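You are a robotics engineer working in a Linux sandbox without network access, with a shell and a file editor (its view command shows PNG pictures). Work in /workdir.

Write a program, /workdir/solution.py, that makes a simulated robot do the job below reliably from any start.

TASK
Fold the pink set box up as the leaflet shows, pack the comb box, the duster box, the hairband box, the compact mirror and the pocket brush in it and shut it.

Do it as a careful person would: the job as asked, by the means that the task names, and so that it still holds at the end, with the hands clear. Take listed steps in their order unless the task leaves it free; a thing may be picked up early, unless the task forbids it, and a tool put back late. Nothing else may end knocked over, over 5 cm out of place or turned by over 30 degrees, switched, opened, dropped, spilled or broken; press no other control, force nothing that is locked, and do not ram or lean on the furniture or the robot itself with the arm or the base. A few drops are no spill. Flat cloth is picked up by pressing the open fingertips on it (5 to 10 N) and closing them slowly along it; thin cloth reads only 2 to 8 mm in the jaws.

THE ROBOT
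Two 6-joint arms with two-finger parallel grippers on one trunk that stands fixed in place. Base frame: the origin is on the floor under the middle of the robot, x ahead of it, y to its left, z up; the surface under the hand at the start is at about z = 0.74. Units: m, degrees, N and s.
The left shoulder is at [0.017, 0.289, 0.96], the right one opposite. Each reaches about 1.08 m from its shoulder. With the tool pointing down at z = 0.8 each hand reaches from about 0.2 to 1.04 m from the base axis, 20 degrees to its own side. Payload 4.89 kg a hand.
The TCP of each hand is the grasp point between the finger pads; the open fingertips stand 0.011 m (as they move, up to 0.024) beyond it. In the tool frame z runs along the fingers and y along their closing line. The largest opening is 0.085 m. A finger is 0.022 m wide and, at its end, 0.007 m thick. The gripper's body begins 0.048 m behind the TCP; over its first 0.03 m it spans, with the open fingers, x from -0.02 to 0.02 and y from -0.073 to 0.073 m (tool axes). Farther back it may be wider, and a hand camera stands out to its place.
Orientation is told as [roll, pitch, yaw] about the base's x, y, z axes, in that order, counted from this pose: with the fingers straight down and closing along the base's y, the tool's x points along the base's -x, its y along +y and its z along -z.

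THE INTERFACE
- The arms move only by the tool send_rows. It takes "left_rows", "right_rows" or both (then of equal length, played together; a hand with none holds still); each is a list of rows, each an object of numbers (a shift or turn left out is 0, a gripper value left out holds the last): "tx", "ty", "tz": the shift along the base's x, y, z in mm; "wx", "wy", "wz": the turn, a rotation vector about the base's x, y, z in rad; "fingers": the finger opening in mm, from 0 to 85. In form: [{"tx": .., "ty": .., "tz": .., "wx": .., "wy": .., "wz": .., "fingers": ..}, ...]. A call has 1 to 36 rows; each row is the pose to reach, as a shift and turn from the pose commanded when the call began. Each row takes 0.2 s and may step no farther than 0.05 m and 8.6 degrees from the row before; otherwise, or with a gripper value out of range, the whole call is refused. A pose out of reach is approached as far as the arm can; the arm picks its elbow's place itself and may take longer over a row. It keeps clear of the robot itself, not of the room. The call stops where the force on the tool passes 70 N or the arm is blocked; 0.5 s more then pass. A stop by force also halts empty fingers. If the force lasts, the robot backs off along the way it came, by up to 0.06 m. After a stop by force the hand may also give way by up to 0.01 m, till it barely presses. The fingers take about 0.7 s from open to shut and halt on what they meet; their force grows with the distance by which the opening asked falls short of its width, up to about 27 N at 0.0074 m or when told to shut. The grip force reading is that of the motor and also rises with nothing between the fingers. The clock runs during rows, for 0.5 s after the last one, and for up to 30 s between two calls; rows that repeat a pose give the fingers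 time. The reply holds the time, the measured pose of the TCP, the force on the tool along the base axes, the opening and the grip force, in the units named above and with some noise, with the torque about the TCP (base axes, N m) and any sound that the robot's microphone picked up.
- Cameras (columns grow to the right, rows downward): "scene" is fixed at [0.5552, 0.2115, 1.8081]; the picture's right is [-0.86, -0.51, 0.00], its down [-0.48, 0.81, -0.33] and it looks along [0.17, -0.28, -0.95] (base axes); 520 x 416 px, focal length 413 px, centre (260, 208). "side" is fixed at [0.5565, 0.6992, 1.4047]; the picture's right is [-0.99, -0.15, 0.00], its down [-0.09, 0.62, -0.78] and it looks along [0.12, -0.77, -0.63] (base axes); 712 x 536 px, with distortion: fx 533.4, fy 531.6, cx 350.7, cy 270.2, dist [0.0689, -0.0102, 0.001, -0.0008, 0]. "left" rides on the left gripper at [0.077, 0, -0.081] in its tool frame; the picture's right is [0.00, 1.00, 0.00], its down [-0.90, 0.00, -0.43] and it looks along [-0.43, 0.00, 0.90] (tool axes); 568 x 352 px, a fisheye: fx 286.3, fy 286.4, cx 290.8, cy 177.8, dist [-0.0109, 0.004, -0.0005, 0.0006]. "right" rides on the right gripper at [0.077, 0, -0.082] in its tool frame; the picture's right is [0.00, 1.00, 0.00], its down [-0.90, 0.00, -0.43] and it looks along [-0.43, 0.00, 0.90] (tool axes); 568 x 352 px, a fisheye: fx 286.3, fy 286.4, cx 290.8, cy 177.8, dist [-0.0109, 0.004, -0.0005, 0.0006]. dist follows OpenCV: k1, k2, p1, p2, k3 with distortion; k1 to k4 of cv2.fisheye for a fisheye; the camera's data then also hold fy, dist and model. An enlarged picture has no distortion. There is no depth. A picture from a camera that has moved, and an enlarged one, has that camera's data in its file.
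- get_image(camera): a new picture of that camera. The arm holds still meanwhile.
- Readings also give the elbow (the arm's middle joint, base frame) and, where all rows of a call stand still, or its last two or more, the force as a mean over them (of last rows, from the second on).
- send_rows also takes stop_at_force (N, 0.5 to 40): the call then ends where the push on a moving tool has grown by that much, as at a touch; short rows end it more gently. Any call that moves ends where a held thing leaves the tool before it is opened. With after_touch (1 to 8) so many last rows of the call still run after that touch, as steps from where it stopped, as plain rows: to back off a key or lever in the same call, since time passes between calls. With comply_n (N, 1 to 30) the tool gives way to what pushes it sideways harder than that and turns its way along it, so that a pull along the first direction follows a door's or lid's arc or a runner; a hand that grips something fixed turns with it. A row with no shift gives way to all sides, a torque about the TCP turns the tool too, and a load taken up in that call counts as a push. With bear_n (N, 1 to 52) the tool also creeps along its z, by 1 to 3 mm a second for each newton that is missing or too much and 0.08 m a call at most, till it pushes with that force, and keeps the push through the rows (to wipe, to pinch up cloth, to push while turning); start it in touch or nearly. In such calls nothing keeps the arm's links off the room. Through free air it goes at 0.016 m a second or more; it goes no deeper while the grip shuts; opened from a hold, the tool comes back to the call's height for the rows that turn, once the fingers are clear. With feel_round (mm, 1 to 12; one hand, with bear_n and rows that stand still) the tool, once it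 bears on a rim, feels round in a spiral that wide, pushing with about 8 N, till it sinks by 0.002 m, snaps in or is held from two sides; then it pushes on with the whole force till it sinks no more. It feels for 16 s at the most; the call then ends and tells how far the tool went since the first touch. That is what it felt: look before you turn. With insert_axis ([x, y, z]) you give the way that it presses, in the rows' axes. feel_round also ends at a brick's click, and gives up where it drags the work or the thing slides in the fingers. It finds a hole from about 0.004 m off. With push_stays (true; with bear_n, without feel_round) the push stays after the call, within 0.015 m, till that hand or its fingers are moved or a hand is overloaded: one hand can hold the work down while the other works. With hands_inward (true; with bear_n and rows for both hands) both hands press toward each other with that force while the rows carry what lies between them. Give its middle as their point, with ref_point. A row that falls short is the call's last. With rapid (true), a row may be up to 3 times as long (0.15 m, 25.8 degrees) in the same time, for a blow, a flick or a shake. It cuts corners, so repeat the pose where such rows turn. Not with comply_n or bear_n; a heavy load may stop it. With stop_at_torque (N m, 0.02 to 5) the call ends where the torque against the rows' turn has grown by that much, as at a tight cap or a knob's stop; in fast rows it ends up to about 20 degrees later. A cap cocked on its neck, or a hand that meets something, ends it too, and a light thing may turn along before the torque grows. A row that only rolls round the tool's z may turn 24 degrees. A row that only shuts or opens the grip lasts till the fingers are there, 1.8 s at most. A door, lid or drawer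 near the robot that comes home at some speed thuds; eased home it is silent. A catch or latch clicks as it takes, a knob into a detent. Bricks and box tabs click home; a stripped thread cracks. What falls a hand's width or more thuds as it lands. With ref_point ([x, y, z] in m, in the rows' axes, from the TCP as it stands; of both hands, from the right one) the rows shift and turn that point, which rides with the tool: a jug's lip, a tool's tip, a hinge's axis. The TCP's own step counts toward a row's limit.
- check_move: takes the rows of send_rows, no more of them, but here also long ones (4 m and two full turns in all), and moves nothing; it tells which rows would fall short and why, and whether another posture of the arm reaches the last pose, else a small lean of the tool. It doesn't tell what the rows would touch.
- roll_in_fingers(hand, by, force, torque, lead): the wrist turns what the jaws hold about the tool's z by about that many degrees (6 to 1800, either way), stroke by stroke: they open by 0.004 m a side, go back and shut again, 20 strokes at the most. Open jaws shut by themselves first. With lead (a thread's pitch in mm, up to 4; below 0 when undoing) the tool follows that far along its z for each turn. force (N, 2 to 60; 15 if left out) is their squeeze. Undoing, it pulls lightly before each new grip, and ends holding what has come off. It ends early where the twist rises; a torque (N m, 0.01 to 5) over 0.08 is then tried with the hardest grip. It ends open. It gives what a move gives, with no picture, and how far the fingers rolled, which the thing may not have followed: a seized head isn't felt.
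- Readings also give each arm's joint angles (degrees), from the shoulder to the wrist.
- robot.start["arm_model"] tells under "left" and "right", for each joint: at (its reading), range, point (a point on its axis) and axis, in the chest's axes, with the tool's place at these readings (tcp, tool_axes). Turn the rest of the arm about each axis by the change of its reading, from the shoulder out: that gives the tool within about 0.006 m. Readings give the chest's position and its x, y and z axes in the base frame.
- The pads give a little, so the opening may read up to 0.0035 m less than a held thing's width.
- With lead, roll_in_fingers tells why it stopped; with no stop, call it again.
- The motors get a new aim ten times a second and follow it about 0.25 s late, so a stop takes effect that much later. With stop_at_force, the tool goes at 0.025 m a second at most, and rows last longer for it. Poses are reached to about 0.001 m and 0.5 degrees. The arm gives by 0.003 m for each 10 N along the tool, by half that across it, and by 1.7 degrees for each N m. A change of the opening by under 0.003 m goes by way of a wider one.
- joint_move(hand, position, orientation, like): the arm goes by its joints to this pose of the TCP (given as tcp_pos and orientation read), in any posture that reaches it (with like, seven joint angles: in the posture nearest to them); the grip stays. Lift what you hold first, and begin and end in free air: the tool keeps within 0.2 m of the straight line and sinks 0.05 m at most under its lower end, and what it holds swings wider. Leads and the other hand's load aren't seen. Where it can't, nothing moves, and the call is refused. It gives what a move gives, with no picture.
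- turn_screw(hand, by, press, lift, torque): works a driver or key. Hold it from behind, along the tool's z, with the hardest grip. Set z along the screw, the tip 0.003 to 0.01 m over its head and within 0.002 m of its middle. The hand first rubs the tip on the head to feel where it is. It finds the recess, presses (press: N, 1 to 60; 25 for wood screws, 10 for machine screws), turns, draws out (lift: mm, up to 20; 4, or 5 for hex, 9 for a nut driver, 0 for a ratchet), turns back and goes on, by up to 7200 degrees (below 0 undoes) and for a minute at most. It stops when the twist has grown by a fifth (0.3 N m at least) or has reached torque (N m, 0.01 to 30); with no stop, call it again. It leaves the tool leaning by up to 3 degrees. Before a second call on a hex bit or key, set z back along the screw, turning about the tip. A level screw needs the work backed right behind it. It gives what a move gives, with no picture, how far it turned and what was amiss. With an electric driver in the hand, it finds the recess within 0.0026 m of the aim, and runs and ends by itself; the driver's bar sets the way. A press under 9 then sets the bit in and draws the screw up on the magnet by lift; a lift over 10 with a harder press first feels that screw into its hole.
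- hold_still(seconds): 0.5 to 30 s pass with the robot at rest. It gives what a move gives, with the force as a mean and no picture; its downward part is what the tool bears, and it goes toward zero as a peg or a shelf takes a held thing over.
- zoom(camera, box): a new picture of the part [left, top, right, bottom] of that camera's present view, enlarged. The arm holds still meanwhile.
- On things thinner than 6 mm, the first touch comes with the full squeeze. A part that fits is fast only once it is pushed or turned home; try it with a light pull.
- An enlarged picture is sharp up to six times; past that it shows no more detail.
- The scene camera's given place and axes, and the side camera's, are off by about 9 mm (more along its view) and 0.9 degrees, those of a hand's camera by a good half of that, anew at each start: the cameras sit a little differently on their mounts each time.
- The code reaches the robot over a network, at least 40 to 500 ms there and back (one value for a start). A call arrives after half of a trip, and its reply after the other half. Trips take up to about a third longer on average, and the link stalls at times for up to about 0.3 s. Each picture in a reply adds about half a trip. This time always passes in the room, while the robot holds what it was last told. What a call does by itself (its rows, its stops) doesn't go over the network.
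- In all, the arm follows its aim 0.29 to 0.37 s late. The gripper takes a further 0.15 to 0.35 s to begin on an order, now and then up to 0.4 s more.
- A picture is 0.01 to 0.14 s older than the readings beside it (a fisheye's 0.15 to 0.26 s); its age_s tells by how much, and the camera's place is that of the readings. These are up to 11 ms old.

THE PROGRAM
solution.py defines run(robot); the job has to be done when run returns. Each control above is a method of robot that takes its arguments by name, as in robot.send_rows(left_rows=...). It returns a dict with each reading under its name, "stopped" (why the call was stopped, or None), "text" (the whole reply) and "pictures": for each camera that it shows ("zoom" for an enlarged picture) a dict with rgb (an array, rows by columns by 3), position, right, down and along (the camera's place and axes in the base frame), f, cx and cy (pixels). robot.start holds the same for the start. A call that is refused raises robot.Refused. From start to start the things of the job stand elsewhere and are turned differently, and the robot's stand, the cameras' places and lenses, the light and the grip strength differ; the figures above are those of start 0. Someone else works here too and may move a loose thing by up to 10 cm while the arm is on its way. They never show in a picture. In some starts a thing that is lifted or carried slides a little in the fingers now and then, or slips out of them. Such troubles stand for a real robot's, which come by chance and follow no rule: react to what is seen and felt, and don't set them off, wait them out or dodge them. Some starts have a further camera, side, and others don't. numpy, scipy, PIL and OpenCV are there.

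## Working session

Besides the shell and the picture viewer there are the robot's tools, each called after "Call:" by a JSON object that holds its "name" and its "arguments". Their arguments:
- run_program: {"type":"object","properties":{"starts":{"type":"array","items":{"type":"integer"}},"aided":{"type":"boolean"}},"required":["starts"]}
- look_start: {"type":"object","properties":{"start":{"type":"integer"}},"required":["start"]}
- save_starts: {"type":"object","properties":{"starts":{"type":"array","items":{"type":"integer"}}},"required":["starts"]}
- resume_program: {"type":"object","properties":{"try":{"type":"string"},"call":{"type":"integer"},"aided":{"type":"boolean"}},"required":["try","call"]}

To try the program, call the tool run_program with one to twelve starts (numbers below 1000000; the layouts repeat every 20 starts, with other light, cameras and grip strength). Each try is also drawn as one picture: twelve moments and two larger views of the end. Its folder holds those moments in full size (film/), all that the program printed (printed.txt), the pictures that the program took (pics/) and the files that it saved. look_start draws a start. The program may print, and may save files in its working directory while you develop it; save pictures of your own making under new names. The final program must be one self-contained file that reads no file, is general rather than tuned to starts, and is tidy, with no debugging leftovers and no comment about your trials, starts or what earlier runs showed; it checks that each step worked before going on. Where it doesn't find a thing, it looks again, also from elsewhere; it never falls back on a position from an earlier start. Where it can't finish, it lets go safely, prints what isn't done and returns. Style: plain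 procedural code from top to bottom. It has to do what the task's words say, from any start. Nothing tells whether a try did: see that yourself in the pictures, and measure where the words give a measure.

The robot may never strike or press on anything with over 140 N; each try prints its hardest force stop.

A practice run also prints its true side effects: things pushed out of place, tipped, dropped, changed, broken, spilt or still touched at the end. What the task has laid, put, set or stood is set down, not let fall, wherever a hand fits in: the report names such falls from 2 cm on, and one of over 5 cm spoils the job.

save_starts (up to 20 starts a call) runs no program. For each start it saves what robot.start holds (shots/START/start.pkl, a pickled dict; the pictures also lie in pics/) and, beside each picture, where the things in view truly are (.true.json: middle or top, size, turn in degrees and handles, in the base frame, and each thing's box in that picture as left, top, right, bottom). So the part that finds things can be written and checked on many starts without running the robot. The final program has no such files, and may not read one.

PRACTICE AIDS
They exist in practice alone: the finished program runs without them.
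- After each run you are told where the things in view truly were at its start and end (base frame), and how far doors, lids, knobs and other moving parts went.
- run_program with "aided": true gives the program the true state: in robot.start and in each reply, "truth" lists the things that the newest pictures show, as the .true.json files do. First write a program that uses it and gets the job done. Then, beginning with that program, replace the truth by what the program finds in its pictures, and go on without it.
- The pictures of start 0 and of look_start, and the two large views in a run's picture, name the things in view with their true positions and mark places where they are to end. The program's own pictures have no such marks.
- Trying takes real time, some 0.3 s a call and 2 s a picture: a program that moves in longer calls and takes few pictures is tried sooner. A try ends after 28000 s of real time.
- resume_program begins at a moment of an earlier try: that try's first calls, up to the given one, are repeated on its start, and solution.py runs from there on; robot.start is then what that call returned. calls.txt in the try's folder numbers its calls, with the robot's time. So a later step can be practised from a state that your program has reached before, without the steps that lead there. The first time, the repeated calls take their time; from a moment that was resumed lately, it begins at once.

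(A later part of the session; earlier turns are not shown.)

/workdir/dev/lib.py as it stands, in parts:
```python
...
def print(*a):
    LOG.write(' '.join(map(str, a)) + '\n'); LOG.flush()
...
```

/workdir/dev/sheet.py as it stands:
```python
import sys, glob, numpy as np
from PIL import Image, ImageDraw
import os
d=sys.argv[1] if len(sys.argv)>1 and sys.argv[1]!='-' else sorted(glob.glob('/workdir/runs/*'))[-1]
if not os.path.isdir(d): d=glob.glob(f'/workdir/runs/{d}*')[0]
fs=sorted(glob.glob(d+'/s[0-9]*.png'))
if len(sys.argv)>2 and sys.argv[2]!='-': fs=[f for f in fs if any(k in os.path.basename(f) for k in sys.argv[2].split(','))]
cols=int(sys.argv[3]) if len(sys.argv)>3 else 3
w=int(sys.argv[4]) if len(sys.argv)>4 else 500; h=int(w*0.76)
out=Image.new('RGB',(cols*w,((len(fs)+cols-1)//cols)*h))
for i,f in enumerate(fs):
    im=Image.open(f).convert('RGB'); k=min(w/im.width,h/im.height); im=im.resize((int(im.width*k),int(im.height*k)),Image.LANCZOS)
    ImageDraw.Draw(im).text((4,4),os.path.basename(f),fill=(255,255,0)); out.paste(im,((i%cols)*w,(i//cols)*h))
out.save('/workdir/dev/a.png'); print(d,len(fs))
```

Call:
{"name": "run_program", "arguments": {"starts": [11,31,51,71], "aided": true}}

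```text
start 11: the program ran to its end; ended at 201 s after 86 calls; force stops 0; side effects: none; picture: runs/019_start11/film.png
truly, at the start (base frame, m): pink set box middle [0.679, 0.159, 0.741], turned 162.0 degrees; comb box middle [0.719, -0.364, 0.748], turned 169.0 degrees; pink set box inside top [0.679, 0.158, 0.742], turned 162.0 degrees; duster box middle [0.506, -0.296, 0.753], turned 103.0 degrees; hairband box middle [0.805, -0.23, 0.751], turned -42.0 degrees; compact mirror middle [0.568, 0.443, 0.748], turned 58.0 degrees; pocket brush middle [0.7, 0.472, 0.752], turned -32.0 degrees; pink set box inner wall middle [0.732, 0.318, 0.741], turned to -0.0 degrees (shut 90.0, open 0.0); pink set box wall top middle [0.723, 0.291, 0.741], turned to -0.0 degrees (shut 90.0, open 0.0); pink set box right front ear middle [0.59, 0.307, 0.741], turned to -0.0 degrees (shut 90.0, open 0.0); pink set box lid flap middle [0.578, -0.145, 0.741], turned to 0.0 degrees (shut 90.0, open 0.0); pink set box front wall middle [0.714, 0.264, 0.741], turned to -0.0 degrees (shut 90.0, open 0.0); pink set box lid middle [0.61, -0.047, 0.741], turned to 0.0 degrees (shut 90.0, open 0.0); pink set box right lid wing middle [0.492, -0.012, 0.741], turned to 0.0 degrees (shut 90.0, open 0.0); pink set box left front ear middle [0.84, 0.223, 0.741], turned to -0.0 degrees (shut 90.0, open 0.0); pink set box left lid wing middle [0.726, -0.09, 0.741], turned to 0.0 degrees (shut 90.0, open 0.0)
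truly, at the end (base frame, m): pink set box middle [0.679, 0.162, 0.741], turned 161.0 degrees; comb box middle [0.719, -0.364, 0.748], turned 169.0 degrees; pink set box inside top [0.679, 0.161, 0.742], turned 161.0 degrees; duster box middle [0.506, -0.296, 0.753], turned 103.0 degrees; hairband box middle [0.805, -0.23, 0.751], turned -42.0 degrees; compact mirror middle [0.568, 0.443, 0.748], turned 58.0 degrees; pocket brush middle [0.7, 0.472, 0.752], turned -32.0 degrees; pink set box inner wall middle [0.715, 0.265, 0.809], turned to 61.4 degrees (shut 90.0, open 0.0); pink set box wall top middle [0.718, 0.273, 0.784], turned to 1.3 degrees (shut 90.0, open 0.0); pink set box front wall middle [0.712, 0.257, 0.762], turned to 52.1 degrees (shut 90.0, open 0.0); pink set box right front ear middle [0.627, 0.272, 0.774], turned to 82.3 degrees (shut 90.0, open 0.0); pink set box left front ear middle [0.789, 0.215, 0.774], turned to 82.6 degrees (shut 90.0, open 0.0); pink set box right side middle [0.572, 0.2, 0.766], turned to 73.2 degrees (shut 90.0, open 0.0); pink set box left side middle [0.786, 0.124, 0.766], turned to 72.6 degrees (shut 90.0, open 0.0); pink set box left back ear middle [0.733, 0.054, 0.774], turned to 86.3 degrees (shut 90.0, open 0.0); pink set box right back ear middle [0.569, 0.111, 0.774], turned to 83.7 degrees (shut 90.0, open 0.0)
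truly, parts that move: pink set box inner wall turns from 90 (shut) to 0 (open) degrees: -0 at the start, -0 to 103.8 on the way, 61.4 at the end; pink set box wall top turns from 90 (shut) to 0 (open) degrees: -0 at the start, -0 to 11.7 on the way, 1.3 at the end; pink set box right front ear turns from 90 (shut) to 0 (open) degrees: -0 at the start, -2.2 to 146 on the way, 82.3 at the end; pink set box lid flap turns from 90 (shut) to 0 (open) degrees: 0 at the start, 0 to 0 on the way, 0 at the end; pink set box front wall turns from 90 (shut) to 0 (open) degrees: -0 at the start, -0 to 94.3 on the way, 52.1 at the end; pink set box lid turns from 90 (shut) to 0 (open) degrees: 0 at the start, -0.2 to 0 on the way, -0 at the end; pink set box right lid wing turns from 90 (shut) to 0 (open) degrees: 0 at the start, 0 to 0.1 on the way, 0.1 at the end; pink set box left front ear turns from 90 (shut) to 0 (open) degrees: -0 at the start, -6 to 146.3 on the way, 82.6 at the end

start 31: the program ran to its end; ended at 204 s after 86 calls; force stops 0; side effects: none; picture: runs/019_start31/film.png
truly, at the start (base frame, m): pink set box middle [0.679, 0.159, 0.741], turned 162.0 degrees; comb box middle [0.719, -0.364, 0.748], turned 169.0 degrees; pink set box inside top [0.679, 0.158, 0.742], turned 162.0 degrees; duster box middle [0.506, -0.296, 0.753], turned 103.0 degrees; hairband box middle [0.805, -0.23, 0.751], turned -42.0 degrees; compact mirror middle [0.568, 0.443, 0.748], turned 58.0 degrees; pocket brush middle [0.7, 0.472, 0.752], turned -32.0 degrees; pink set box lid flap middle [0.578, -0.145, 0.741], turned to 0.0 degrees (shut 90.0, open 0.0); pink set box inner wall middle [0.732, 0.318, 0.741], turned to -0.0 degrees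 (shut 90.0, open 0.0); pink set box left lid wing middle [0.726, -0.09, 0.741], turned to 0.0 degrees (shut 90.0, open 0.0); pink set box wall top middle [0.723, 0.291, 0.741], turned to -0.0 degrees (shut 90.0, open 0.0); pink set box lid middle [0.61, -0.047, 0.741], turned to 0.0 degrees (shut 90.0, open 0.0); pink set box front wall middle [0.714, 0.264, 0.741], turned to -0.0 degrees (shut 90.0, open 0.0); pink set box right front ear middle [0.59, 0.307, 0.741], turned to -0.0 degrees (shut 90.0, open 0.0); pink set box right side middle [0.554, 0.201, 0.741], turned to 0.0 degrees (shut 90.0, open 0.0); pink set box right lid wing middle [0.492, -0.012, 0.741], turned to 0.0 degrees (shut 90.0, open 0.0)
truly, at the end (base frame, m): pink set box middle [0.683, 0.158, 0.741], turned 161.0 degrees; comb box middle [0.719, -0.364, 0.748], turned 169.0 degrees; pink set box inside top [0.682, 0.156, 0.742], turned 161.0 degrees; duster box middle [0.506, -0.296, 0.753], turned 103.0 degrees; hairband box middle [0.805, -0.23, 0.751], turned -42.0 degrees; compact mirror middle [0.568, 0.443, 0.748], turned 58.0 degrees; pocket brush middle [0.7, 0.472, 0.752], turned -32.0 degrees; pink set box inner wall middle [0.719, 0.263, 0.811], turned to 51.7 degrees (shut 90.0, open 0.0); pink set box wall top middle [0.721, 0.269, 0.784], turned to 1.2 degrees (shut 90.0, open 0.0); pink set box front wall middle [0.715, 0.252, 0.762], turned to 52.9 degrees (shut 90.0, open 0.0); pink set box left front ear middle [0.791, 0.211, 0.773], turned to 82.2 degrees (shut 90.0, open 0.0); pink set box right front ear middle [0.631, 0.267, 0.773], turned to 81.1 degrees (shut 90.0, open 0.0); pink set box left side middle [0.789, 0.121, 0.766], turned to 75.0 degrees (shut 90.0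, open 0.0); pink set box right side middle [0.576, 0.194, 0.766], turned to 74.9 degrees (shut 90.0, open 0.0); pink set box left back ear middle [0.737, 0.05, 0.773], turned to 85.7 degrees (shut 90.0, open 0.0); pink set box right back ear middle [0.574, 0.105, 0.773], turned to 84.6 degrees (shut 90.0, open 0.0)
truly, parts that move: pink set box lid flap turns from 90 (shut) to 0 (open) degrees: 0 at the start, 0 to 0 on the way, 0 at the end; pink set box inner wall turns from 90 (shut) to 0 (open) degrees: -0 at the start, -0 to 87.9 on the way, 51.7 at the end; pink set box left lid wing turns from 90 (shut) to 0 (open) degrees: 0 at the start, 0 to 0.3 on the way, 0.3 at the end; pink set box wall top turns from 90 (shut) to 0 (open) degrees: -0 at the start, -0 to 13.8 on the way, 1.2 at the end; pink set box lid turns from 90 (shut) to 0 (open) degrees: 0 at the start, -0.1 to 0.1 on the way, -0.1 at the end; pink set box front wall turns from 90 (shut) to 0 (open) degrees: -0 at the start, -0 to 97 on the way, 52.9 at the end; pink set box right front ear turns from 90 (shut) to 0 (open) degrees: -0 at the start, -5.4 to 143.5 on the way, 81.1 at the end; pink set box right side turns from 90 (shut) to 0 (open) degrees: 0 at the start, 0 to 140.3 on the way, 74.9 at the end

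start 51: the program ran to its end; ended at 188 s after 86 calls; force stops 3, the hardest at 95 N; side effects: none; picture: runs/019_start51/film.png
truly, at the start (base frame, m): pink set box middle [0.679, 0.159, 0.741], turned 162.0 degrees; comb box middle [0.719, -0.364, 0.748], turned 169.0 degrees; pink set box inside top [0.679, 0.158, 0.742], turned 162.0 degrees; duster box middle [0.506, -0.296, 0.753], turned 103.0 degrees; hairband box middle [0.805, -0.23, 0.751], turned -42.0 degrees; compact mirror middle [0.568, 0.443, 0.748], turned 58.0 degrees; pocket brush middle [0.7, 0.472, 0.752], turned -32.0 degrees; pink set box right front ear middle [0.59, 0.307, 0.741], turned to -0.0 degrees (shut 90.0, open 0.0); pink set box inner wall middle [0.732, 0.318, 0.741], turned to -0.0 degrees (shut 90.0, open 0.0); pink set box wall top middle [0.723, 0.291, 0.741], turned to -0.0 degrees (shut 90.0, open 0.0); pink set box front wall middle [0.714, 0.264, 0.741], turned to -0.0 degrees (shut 90.0, open 0.0); pink set box lid flap middle [0.578, -0.145, 0.741], turned to 0.0 degrees (shut 90.0, open 0.0); pink set box right side middle [0.554, 0.201, 0.741], turned to 0.0 degrees (shut 90.0, open 0.0); pink set box left lid wing middle [0.726, -0.09, 0.741], turned to 0.0 degrees (shut 90.0, open 0.0); pink set box lid middle [0.61, -0.047, 0.741], turned to 0.0 degrees (shut 90.0, open 0.0); pink set box left front ear middle [0.84, 0.223, 0.741], turned to -0.0 degrees (shut 90.0, open 0.0)
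truly, at the end (base frame, m): pink set box middle [0.593, 0.09, 0.741], turned 167.0 degrees; comb box middle [0.719, -0.364, 0.748], turned 169.0 degrees; pink set box inside top [0.593, 0.089, 0.742], turned 167.0 degrees; duster box middle [0.506, -0.295, 0.753], turned 105.0 degrees; hairband box middle [0.805, -0.23, 0.751], turned -42.0 degrees; compact mirror middle [0.568, 0.443, 0.748], turned 58.0 degrees; pocket brush middle [0.7, 0.472, 0.752], turned -32.0 degrees; pink set box inner wall middle [0.617, 0.198, 0.811], turned to 51.3 degrees (shut 90.0, open 0.0); pink set box wall top middle [0.619, 0.204, 0.785], turned to 2.3 degrees (shut 90.0, open 0.0); pink set box front wall middle [0.615, 0.188, 0.762], turned to 53.8 degrees (shut 90.0, open 0.0); pink set box left front ear middle [0.692, 0.157, 0.771], turned to 81.4 degrees (shut 90.0, open 0.0); pink set box right front ear middle [0.532, 0.193, 0.771], turned to 81.6 degrees (shut 90.0, open 0.0); pink set box left side middle [0.701, 0.066, 0.767], turned to 80.3 degrees (shut 90.0, open 0.0); pink set box right side middle [0.485, 0.115, 0.767], turned to 80.2 degrees (shut 90.0, open 0.0); pink set box back wall middle [0.568, -0.017, 0.741], turned to 0.0 degrees (shut 90.0, open 0.0); pink set box left back ear middle [0.676, -0.041, 0.766], turned to -0.6 degrees (shut 90.0, open 0.0)
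truly, parts that move: pink set box right front ear turns from 90 (shut) to 0 (open) degrees: -0 at the start, -5.7 to 145.5 on the way, 81.6 at the end; pink set box inner wall turns from 90 (shut) to 0 (open) degrees: -0 at the start, -0 to 97 on the way, 51.3 at the end; pink set box wall top turns from 90 (shut) to 0 (open) degrees: -0 at the start, -0 to 15 on the way, 2.3 at the end; pink set box front wall turns from 90 (shut) to 0 (open) degrees: -0 at the start, -0 to 97.7 on the way, 53.8 at the end; pink set box lid flap turns from 90 (shut) to 0 (open) degrees: 0 at the start, 0 to 1.2 on the way, 0 at the end; pink set box right side turns from 90 (shut) to 0 (open) degrees: 0 at the start, 0 to 140.5 on the way, 80.2 at the end; pink set box left lid wing turns from 90 (shut) to 0 (open) degrees: 0 at the start, 0 to 0.1 on the way, 0.1 at the end; pink set box lid turns from 90 (shut) to 0 (open) degrees: 0 at the start, -0.2 to 0.2 on the way, -0 at the end

start 71: the program ran to its end; ended at 194 s after 86 calls; force stops 3, the hardest at 84 N; side effects: ts duster on the floor; travel box left side is still touched; travel box left front ear is still touched; picture: runs/019_start71/film.png
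truly, at the start (base frame, m): pink set box middle [0.679, 0.159, 0.741], turned 162.0 degrees; comb box middle [0.719, -0.364, 0.748], turned 169.0 degrees; pink set box inside top [0.679, 0.158, 0.742], turned 162.0 degrees; duster box middle [0.506, -0.296, 0.753], turned 103.0 degrees; hairband box middle [0.805, -0.23, 0.751], turned -42.0 degrees; compact mirror middle [0.568, 0.443, 0.748], turned 58.0 degrees; pocket brush middle [0.7, 0.472, 0.752], turned -32.0 degrees; pink set box lid flap middle [0.578, -0.145, 0.741], turned to 0.0 degrees (shut 90.0, open 0.0); pink set box left lid wing middle [0.726, -0.09, 0.741], turned to 0.0 degrees (shut 90.0, open 0.0); pink set box lid middle [0.61, -0.047, 0.741], turned to 0.0 degrees (shut 90.0, open 0.0); pink set box right front ear middle [0.59, 0.307, 0.741], turned to -0.0 degrees (shut 90.0, open 0.0); pink set box wall top middle [0.723, 0.291, 0.741], turned to -0.0 degrees (shut 90.0, open 0.0); pink set box inner wall middle [0.732, 0.318, 0.741], turned to -0.0 degrees (shut 90.0, open 0.0); pink set box front wall middle [0.714, 0.264, 0.741], turned to -0.0 degrees (shut 90.0, open 0.0); pink set box right side middle [0.554, 0.201, 0.741], turned to 0.0 degrees (shut 90.0, open 0.0); pink set box left back ear middle [0.769, 0.013, 0.741], turned to 0.0 degrees (shut 90.0, open 0.0)
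truly, at the end (base frame, m): pink set box middle [0.254, -0.004, 0.115], turned 10.0 degrees; comb box middle [0.719, -0.364, 0.748], turned 169.0 degrees; pink set box inside top [0.254, -0.005, 0.114], turned 10.0 degrees; duster box middle [0.688, -0.413, 0.013], turned 6.0 degrees; hairband box middle [0.805, -0.23, 0.751], turned -42.0 degrees; compact mirror middle [0.568, 0.443, 0.748], turned 58.0 degrees; pocket brush middle [0.7, 0.472, 0.752], turned -32.0 degrees
truly, parts that move: pink set box lid flap turns from 90 (shut) to 0 (open) degrees: 0 at the start, 0 to 0.3 on the way, 0.3 at the end; pink set box left lid wing turns from 90 (shut) to 0 (open) degrees: 0 at the start, 0 to 0.1 on the way, 0.1 at the end; pink set box lid turns from 90 (shut) to 0 (open) degrees: 0 at the start, -0.1 to 0 on the way, -0.1 at the end; pink set box right front ear turns from 90 (shut) to 0 (open) degrees: -0 at the start, -6.9 to 145 on the way, 82.1 at the end; pink set box wall top turns from 90 (shut) to 0 (open) degrees: -0 at the start, -0 to 11.4 on the way, 2.2 at the end; pink set box inner wall turns from 90 (shut) to 0 (open) degrees: -0 at the start, -0 to 105.2 on the way, 70.2 at the end; pink set box front wall turns from 90 (shut) to 0 (open) degrees: -0 at the start, -0 to 93.8 on the way, 48.7 at the end; pink set box right side turns from 90 (shut) to 0 (open) degrees: 0 at the start, 0 to 141 on the way, 82.5 at the end
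```

```bash
cd /workdir; cat > dev/lg.py <<'EOF'
import sys,re,glob
# compact log: only changed truth values
for d in sys.argv[1:]:
    print('=====',d); last={}; line=''
    for l in open(glob.glob(f'/workdir/runs/{d}*')[0]+'/log.txt'):
        l=l.rstrip()
        if l.startswith('    truth:'):
            out=[]
            m=re.search(r'box=\[(.*?)\] yaw=(\S+) tilt=(\S+)',l)
            if m:
                b=[float(x) for x in m.group(1).split()]
                if max(abs(b[0]),abs(b[1]))>1.5 or m.group(2)!=last.get('yaw') or m.group(3)!='0': out.append(f'box=({b[0]:.0f},{b[1]:.0f},{m.group(2)},t{m.group(3)})')
                last['yaw']=m.group(2); l=l[:m.start()]+l[m.end():]
            for k,v in re.findall(r'([a-z][a-z ]*)=(-?[\d.]+)',l[10:]):
                k=k.strip()
                if abs(float(v)-last.get(k,0))>1.6: out.append(''.join(w[0] for w in k.split()[:-1])+k.split()[-1]+'='+str(round(float(v)))); last[k]=float(v)
            print(line,'|',' '.join(out)); line=''
        else:
            if re.search(r'stop|click|SHORT|Trace|Error|File|===|sound',line) and 'stops so far' not in line or 'stopped' in line: print(line)
            l=re.sub(r' rt=\d+','',l); l=re.sub(r'[lr] err=\[.*?\] \S+deg ','',l); l=re.sub(r'\s+',' ',l); l=re.sub(r'stops so far.*? N','',l)
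            line=l[:170]
    print(line)
EOF
python3 dev/lg.py 019_start11 019_start31 019_start51 019_start71
```

```text
===== 019_start11
[5] t=13.7 over w=0.3 Fl=[ 1.9 -1.6 3.3] Fr=[-2.3 1.2 18.1] | box=(-2,-0,162.0,t0) lfear=-5 lside=140 lbear=-5
[8] snap sideA | box=(-2,-0,162.0,t0) lside=80
[11] t=29.4 over w=0.3 Fl=[-2.2 -1.1 1.8] Fr=[ 2.4 2.4 16.7] | box=(4,1,161.0,t0) rfear=-2 rside=138 rbear=-2
[14] snap sideB | box=(4,1,161.0,t0) rside=79
[15] t=39.7 ear w=0.3 Fl=[ 0.1 0. -0.2] Fr=[ 2.2 1.6 17.4] | rfear=146 rside=75
[18] t=49.5 ear w=0.3 Fl=[ 0.2 -0.3 0.4] Fr=[ 1.6 3.9 18.4] | lfear=146 lside=77
[21] snap ears | lfear=83
[24] t=63.9 inner w=0.3 Fl=[ 0.8 -0.4 0.2] Fr=[-0.6 2.2 17.3] | iwall=60 wtop=10 fwall=2 rfear=83
[25] t=65.6 arc w=0.3 Fl=[-1.5 -1.4 -0.9] Fr=[-0.6 0.8 17.5] | iwall=55 fwall=38
[26] t=67.6 arc w=0.3 Fl=[ 0.7 -1.5 2.1] Fr=[ 0. 1.4 17.8] | iwall=58 fwall=94 lfear=108 rfear=107
[27] t=69.5 top w=0.3 Fl=[-10.2 3. 39.2] Fr=[ 1.8 -0. 16. ] | iwall=65 wtop=12 lfear=110 rfear=109
[30] snap frontup | iwall=40 wtop=1 fwall=52 lside=81 rside=80 rfear=83
[32] t=80.9 roll arc w=40.0 Fl=[ 0.1 -1.3 1.2] Fr=[ 0.2 1.4 16.8] | wtop=6 iwall=55 fwall=94 rfear=108
[33] snap roll1 | 
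[34] t=83.6 roll down w=42.5 Fl=[-1. -0.3 8. ] Fr=[ 1.1 1.2 17.8] | iwall=80 wtop=9 fwall=82 lfear=99 rfear=100 lside=78
[35] snap roll2 | 
[36] t=86.1 roll in w=31.3 Fl=[-1.6 -0.2 21.4] Fr=[ 1.2 0.2 16.8] | wtop=2 fwall=90
[37] snap roll3 | 
[38] t=88.4 w=33.2 Fl=[-9.3 8.9 43.3] Fr=[ 2.1 -0.9 15.8] | iwall=86 lside=80
[39] snap roll4 | 
[40] t=90.9 w=34.8 Fl=[-0.5 2.2 14.1] Fr=[ 0.8 0.1 17.5] | wtop=7 fwall=85 iwall=104 lfear=89 rfear=89 lside=85
[41] snap roll5 | 
[42] t=99.5 w=35.8 Fl=[0.6 0.9 1.3] Fr=[1. 0.7 1.4] stopped in row 6 (left hand): the held thing left the tool; the comman
[43] snap rolled | iwall=90 fwall=70 lfear=85 rfear=86 lside=81
[46] t=110.1 ear w=0.0 Fl=[-0.6 0.3 0.8] Fr=[-0.1 -0.1 -0.2] | box=(4,-1,162.0,t0) rbear=148 fwall=52 rside=73 wtop=1 iwall=62 rfear=83 lfear=82
[49] t=119.9 ear w=0.0 Fl=[-0.2 0.4 1.4] Fr=[0. 0.2 0. ] | box=(-3,-2,161.0,t0) lbear=152 lside=73
[52] snap backears | box=(-3,-2,161.0,t0) lbear=86
[57] t=138.3 over w=0.0 Fl=[ 0. -0.1 0.3] Fr=[-0.3 0.1 -0.2] | rbear=84
[60] snap wingA | 
[63] t=153.8 over w=0.0 Fl=[-0.2 0.2 0.3] Fr=[0. 0.2 0.1] | 
[66] snap wingB | 
[69] t=170.0 over w=0.0 Fl=[0.2 0.2 0.6] Fr=[0.2 0.1 0.4] | 
[72] snap flap | 
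[77] t=187.1 lid w=0.0 Fl=[ 1.9 -0.8 2.4] Fr=[-0.1 0.3 0.4] | 
[78] t=189.0 lid arc w=0.0 Fl=[ 0.8 -0.1 3.8] Fr=[-0.2 0.5 0.8] | 
[79] t=190.6 lid arc w=0.0 Fl=[1.1 0.2 3.7] Fr=[-0. -0.3 0. ] | 
[80] t=193.1 lid top w=0.0 Fl=[ 0.7 -0.1 3.4] Fr=[ 0.3 -0.3 0.3] | 
[81] snap lidtop | 
[85] snap end | 
[86] snap end | 

===== 019_start31
[5] t=13.4 over w=0.0 Fl=[2.4 0.8 3.3] Fr=[-2.9 0.6 16.2] | box=(-1,1,162.0,t0) lfear=-5 lside=140 lbear=-5
[8] snap sideA | lside=81
[11] t=29.2 over w=0.0 Fl=[-3.9 -0.9 2.4] Fr=[ 2.2 1.8 15.7] | box=(3,0,161.0,t0) rfear=-4 rside=140 rbear=-4
[14] snap sideB | box=(3,0,161.0,t0) rfear=-1 rside=80 rbear=-1
[15] t=39.7 ear w=0.0 Fl=[ 0.2 -0.1 0.1] Fr=[ 0.1 0.9 16.1] | rfear=144 rside=77
[18] t=49.5 ear w=0.0 Fl=[-0. -0.2 0.1] Fr=[ 0.7 1.4 16. ] | lfear=145 lside=76
[21] snap ears | lfear=82
[24] t=64.1 inner w=0.0 Fl=[ 0.3 -1.9 1.1] Fr=[ 0.1 2.3 16.1] | iwall=56 wtop=12 fwall=4 rfear=81
[25] t=65.8 arc w=0.0 Fl=[ 0. -1.7 -0.8] Fr=[-0.2 1.6 15.7] | iwall=48 wtop=10 fwall=41
[26] t=67.8 arc w=0.0 Fl=[-0.5 -1.4 1.8] Fr=[-0.2 2.1 16.7] | iwall=50 fwall=97 lfear=119 rfear=119
[27] t=69.7 top w=0.0 Fl=[-14.6 10.3 45.4] Fr=[ 2.4 -0.4 13.8] | iwall=63 wtop=14
[30] snap frontup | iwall=37 wtop=1 fwall=53 rside=80 lside=80 lfear=82
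[32] t=81.3 roll arc w=40.0 Fl=[-0.6 -1.6 1.8] Fr=[ 0. 0.7 16.3] | wtop=7 iwall=52 fwall=95 lfear=114 rfear=113 rside=78
[33] snap roll1 | 
[34] t=83.5 roll down w=47.7 Fl=[ 1. -0.5 6.3] Fr=[ 0.4 0.4 16.2] | iwall=80 wtop=11 fwall=79 lfear=99 rfear=99
[35] snap roll2 | 
[36] t=85.9 roll in w=39.5 Fl=[-0. -0.1 8.6] Fr=[ 0.2 1.4 15.7] stopped in row 6 (left hand): the held thing left the tool; the comman | wtop=9 fwall=86 lfear=103 rfear=104
[37] snap roll3 | 
[38] t=88.2 w=56.9 Fl=[1.2 1. 6.6] Fr=[-0.2 0.6 1.2] | iwall=87 rside=83
[39] snap roll4 | rfear=105
[40] t=90.7 w=60.0 Fl=[1.6 1.1 5.6] Fr=[-0.5 0.6 1.6] | 
[41] snap roll5 | 
[43] snap rolled | iwall=61 wtop=3 fwall=82 lfear=88 rfear=88 rside=81
[46] t=110.7 ear w=0.2 Fl=[-6.8 2. 23.7] Fr=[0.1 0.2 0.1] | rbear=147 fwall=53 rside=75 iwall=52 lfear=82 rfear=81
[49] t=120.5 ear w=0.2 Fl=[-3.7 1.2 23.5] Fr=[ 0.3 0.2 -0.2] | lbear=151 lside=75
[52] snap backears | lbear=86
[57] t=140.1 over w=0.2 Fl=[-6. -0.6 20.3] Fr=[-0.2 0.1 -0. ] | rbear=85
[60] snap wingA | 
[63] t=155.6 over w=0.2 Fl=[-5.2 -0.4 20. ] Fr=[-0. -0.2 -0.1] | 
[66] snap wingB | 
[69] t=172.8 over w=0.2 Fl=[-4.4 -0.1 19.6] Fr=[0. 0.3 0. ] | 
[72] snap flap | 
[77] t=190.0 lid w=0.2 Fl=[-5.6 2.4 25.2] Fr=[ 0.4 0.7 -0.6] | 
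[78] t=191.8 lid arc w=0.2 Fl=[-4.7 4.6 26.2] Fr=[ 0.4 0.4 -0.5] | 
[79] t=193.5 lid arc w=0.2 Fl=[-4.3 2.9 25.5] Fr=[-0.7 -0.2 -0.3] | 
[80] t=195.9 lid top w=0.2 Fl=[-4.1 3.8 25.7] Fr=[ 0.4 -0.4 -0. ] | 
[81] snap lidtop | 
[85] snap end | 
[86] snap end | 

===== 019_start51
[5] t=13.1 over w=0.0 Fl=[3.4 0.7 2. ] Fr=[-2.6 1.8 17.9] | box=(-2,-0,162.0,t0) lfear=-4 lside=140 lbear=-4
[8] snap sideA | box=(-2,-0,162.0,t0) lfear=-1 lside=80 lbear=-1
[11] t=28.4 over w=0.0 Fl=[-3.5 -1.2 2.9] Fr=[ 1.6 2.6 18.1] | box=(3,-0,161.0,t0) rfear=-5 rside=140 rbear=-5
[14] snap sideB | box=(3,-0,161.0,t0) rside=80 rbear=-1
[15] t=38.5 ear w=0.0 Fl=[0.1 0. 0.2] Fr=[ 1.4 1.3 18. ] | rfear=146 rside=76
[18] t=48.1 ear w=0.0 Fl=[-0.4 -0.6 0.1] Fr=[ 1.5 0.9 17.7] | lfear=145 lside=75
[21] snap ears | lfear=82
[24] t=62.1 inner w=0.0 Fl=[ 0.2 -2. 0.9] Fr=[ 1.6 2.9 18.3] | iwall=57 wtop=10 fwall=5 rfear=82
[25] t=63.7 arc w=0.0 Fl=[ 0.7 -2.2 0.3] Fr=[ 0.7 2.1 18.9] | iwall=49 fwall=42
[26] t=65.7 arc w=0.0 Fl=[-1.3 -1.1 1.4] Fr=[ 0.8 1. 18.2] | fwall=98 lfear=120 rfear=121
[27] t=67.5 top w=0.0 Fl=[-8.5 2.6 35.3] Fr=[ 2.7 0.5 16.5] | iwall=60 wtop=15 lside=77
[30] snap frontup | iwall=35 wtop=2 fwall=54 rfear=82
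[32] t=78.6 roll arc w=40.1 Fl=[-0.6 -1.2 1.5] Fr=[ 0.7 1.5 16.6] | wtop=7 iwall=47 fwall=97 rfear=120
[33] snap roll1 | 
[34] t=81.9 roll down w=45.5 Fl=[-0.1 -1.3 4.6] Fr=[ 1.9 0.8 18.8] | iwall=77 wtop=11 fwall=83 lfear=103 rfear=103
[35] snap roll2 | 
[36] t=84.2 roll in w=34.1 Fl=[-4.6 2. 20.6] Fr=[ 2.2 0.8 17. ] | wtop=6 fwall=89
[37] snap roll3 | 
[38] t=86.2 w=35.0 Fl=[-5.4 14.9 31.6] Fr=[ 2.5 -0.2 16.8] stopped in row 5 (left hand): the held thing left the tool; the comman | wtop=8 iwall=85 fwall=91 lfear=93 rfear=93 lside=82
[39] snap roll4 | 
[40] t=87.6 w=35.0 Fl=[ 0.1 1.9 10.9] Fr=[-0.9 -0.8 3.2] stopped in row 3 (left hand): the held thing left the tool; the comman | iwall=93 fwall=88 lfear=89 rfear=89
[41] snap roll5 | 
[42] t=89.1 w=34.7 Fl=[-0.5 0.6 0.6] Fr=[-0.9 2.1 1.3] stopped in row 3 (left hand): the held thing left the tool; the comman
[43] snap rolled | iwall=97
[44] t=91.7 w=0.0 w=35.3 Fl=[-0.3 -1.1 0.5] Fr=[-0.5 -0.5 0.4] stopped in row 9 (left hand): the held thing left the tool; the comman
[46] t=97.6 ear w=0.0 Fl=[-10.8 2.8 11.8] Fr=[ 0.6 4.9 23.2]  stopped in row 12 (right hand): the force on the tool passed its limit | box=(-21,101,161.0,t0) wtop=2 fwall=44 iwall=51 rside=87 lfear=81 rfear=87 lside=80
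[48] t=101.5 w=0.0 Fl=[-4.5 -0.3 5.7] Fr=[-1.4 0.8 2.7]  stopped in row 3 (right hand): the force on the tool passed its limit
[49] t=106.9 ear w=0.0 Fl=[-3.4 0.8 4.4] Fr=[ 0.5 0.2 -0.3]  | box=(-63,95,167.0,t0) rfear=82 rside=80
[52] snap backears | box=(-64,97,167.0,t0)
[57] t=125.5 over w=0.0 Fl=[-2.5 -0.7 7.1] Fr=[-0.1 -0.1 0.3]  | box=(4,0,163.0,t0)
[60] snap wingA | box=(4,0,163.0,t0)
[63] t=140.7 over w=0.0 Fl=[ 1.2 -0.4 6.1] Fr=[-0.2 0.1 0.3]  | box=(-1,-2,167.0,t0)
[66] snap wingB | box=(-1,-2,167.0,t0)
[67] t=150.3 w=0.0 Fl=[-0.6 -0.8 1.5] Fr=[-2. -1.2 2.9]  stopped in row 17 (right hand): the force on the tool passed its limit
[69] t=158.5 over w=0.0 Fl=[-0.1 -0.5 0.7] Fr=[ 0.1 -0.1 -0.1]  | 
[72] snap flap | 
[77] t=175.1 lid w=0.0 Fl=[-1. -0.4 4.9] Fr=[ 0.9 -0.3 0. ]  | box=(-0,-2,167.0,t0) fwall=54
[78] t=176.9 lid arc w=0.0 Fl=[-1.1 0.6 4.8] Fr=[-0.1 -0.5 0. ]  | box=(-0,-2,167.0,t0)
[79] t=178.4 lid arc w=0.0 Fl=[-1.3 0.3 5.5] Fr=[0.4 0.1 0. ]  | box=(-0,-2,167.0,t0)
[80] t=180.6 lid top w=0.0 Fl=[-1.4 -0.2 5.1] Fr=[ 0.1 -0.8 0.4]  | box=(-0,-2,167.0,t0)
[81] snap lidtop | box=(-0,-2,167.0,t0)
[85] snap end | 
[86] snap end | 

===== 019_start71
[5] t=13.5 over w=0.2 Fl=[3.2 0. 3. ] Fr=[-4.6 2.6 16.9] | box=(-2,-0,162.0,t0) lfear=-6 lside=141 lbear=-6
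[8] snap sideA | box=(-2,-0,162.0,t0) lside=81
[11] t=29.3 over w=0.2 Fl=[-2.9 2.3 3.6] Fr=[ 0.5 1.1 16.1] | box=(3,-0,161.0,t0) rfear=-6 rside=141 rbear=-6
[14] snap sideB | box=(3,-0,161.0,t0) rside=81
[15] t=39.7 ear w=0.2 Fl=[ 0.5 -0.4 0.1] Fr=[ 0.2 1.2 15.7] | rfear=145 rside=77
[18] t=49.5 ear w=0.2 Fl=[-0.1 -0.5 -0. ] Fr=[-1.4 1.5 16.5] | lfear=145 lside=76
[21] snap ears | lfear=82
[24] t=64.0 inner w=0.2 Fl=[ 0.1 -2.2 0.7] Fr=[-0.9 4.9 16.4] | iwall=60 wtop=11 rfear=82
[25] t=65.7 arc w=0.2 Fl=[ 0.5 -1.3 -0.5] Fr=[-0.4 4.2 15.9] | iwall=52 fwall=37
[26] t=67.7 arc w=0.2 Fl=[-0.6 -0.9 2.1] Fr=[ 0.1 3.5 15.8] | iwall=55 fwall=94 lfear=104 rfear=105
[27] t=69.6 top w=0.2 Fl=[-7.7 0.1 28.8] Fr=[ 1.5 2.2 15.1] | iwall=65 lfear=107 rfear=107
[30] snap frontup | iwall=39 wtop=1 fwall=52 lside=81 rside=81 rfear=82
[32] t=81.2 roll arc w=40.1 Fl=[-0.4 -1.5 1. ] Fr=[-0.1 2.2 15.4] | wtop=7 iwall=58 fwall=94 lfear=109 rfear=109 rside=79
[33] snap roll1 | 
[34] t=84.2 roll down w=43.8 Fl=[-0.2 0.4 6.4] Fr=[-0.1 1.6 16.6] | iwall=82 wtop=9 fwall=81 lfear=98 rfear=96
[35] snap roll2 | 
[36] t=86.8 roll in w=32.4 Fl=[-2.5 0.2 16. ] Fr=[ 1. 1.9 15.3] | wtop=6 iwall=78 fwall=91 lfear=101 rfear=100
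[37] snap roll3 | 
[38] t=89.1 w=35.2 Fl=[-2.2 3.3 16.5] Fr=[ 0.9 1.8 15.5] | iwall=101 fwall=86 lfear=90 rfear=89 lside=85
[39] snap roll4 | 
[40] t=91.6 w=35.2 Fl=[-0.6 3.8 9.4] Fr=[ 0.5 1.7 15.8] | iwall=104
[41] snap roll5 | 
[42] t=95.1 w=35.2 Fl=[ 0.4 -0.1 2.9] Fr=[-0.5 1.1 2.9] stopped in row 1 (left hand): the held thing left the tool; the comman
[43] snap rolled | wtop=8 rside=85
[44] t=98.2 w=0.1 w=35.1 Fl=[-1. -0.6 2.1] Fr=[-0.1 -0.5 0.1] stopped in row 10 (left hand): the held thing left the tool; the comma
[46] t=103.7 ear w=0.1 Fl=[-4. -1.8 12.9] Fr=[-0.3 0. 2.4]  stopped in row 10 (right hand): the force on the tool passed its limit | box=(-27,108,155.0,t0) wtop=2 iwall=60 fwall=29 rside=82 lfear=81 rfear=79 lside=81
[48] t=107.9 w=0.1 Fl=[0.5 0.5 1.8] Fr=[ 1. -1.6 3.4]  stopped in row 4 (right hand): the force on the tool passed its limit
[49] t=113.1 ear w=0.1 Fl=[-3.7 0.3 5.7] Fr=[0.2 0. 0.1]  | box=(-64,91,161.0,t0) fwall=43 rfear=82
[52] snap backears | box=(-68,94,161.0,t0) fwall=41
[53] t=119.9 w=0.1 w=0.1 Fl=[ 1.7 -2.5 -3.8] Fr=[ 2.5 -2. -2.3]  stopped in row 4 (left hand): the held thing left the tool; the comman
[54] t=122.6 hold w=0.1 Fl=[-2.1 -0.9 4.8] Fr=[-0.1 0.8 0.5]  stopped in row 10 (left hand): the force on the tool passed its limit
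[57] t=131.8 over w=0.1 Fl=[-0.1 -0.9 3.4] Fr=[0.1 0. 0. ]  | box=(-67,253,153.0,t0) iwall=103 lfear=83 wtop=8 fwall=47
[60] snap wingA | box=(-67,253,153.0,t0)
!!!!!! FELL SHORT
[63] t=147.1 over w=0.1 Fl=[-0.4 -0.6 3. ] Fr=[ 0. 0.1 -0. ]  | 
[66] snap wingB | 
[69] t=163.3 over w=0.1 Fl=[-0.4 -0.8 2.1] Fr=[-0. 0.1 -0.3]  | box=(0,-0,152.0,t0)
[72] snap flap | 
[77] t=179.5 lid w=0.1 Fl=[-6.2 -1.1 23.4] Fr=[ 0.3 -0.1 0.4]  | box=(-222,-20,10.0,t145)
[78] t=181.3 lid arc w=0.1 Fl=[-6.3 -0.8 23.3] Fr=[ 0. -0.4 -0.3]  | box=(-222,-20,10.0,t145)
[79] t=183.1 lid arc w=0.1 Fl=[-9.3 -2.5 24.2] Fr=[ 0. 0.3 -0.3]  | box=(-222,-20,10.0,t145)
[80] t=185.4 lid top w=0.1 Fl=[-8.8 -3.1 24.4] Fr=[-0.1 -0.7 0. ]  | box=(-222,-20,10.0,t145)
[81] snap lidtop | box=(-222,-20,10.0,t145)
[85] snap end | box=(-222,-20,10.0,t145)
[86] snap end | box=(-222,-20,10.0,t145)
```

```bash
cd /workdir; python3 dev/sheet.py 019_start11 frontup,roll 3 560
```

```text
/workdir/runs/019_start11 7
```

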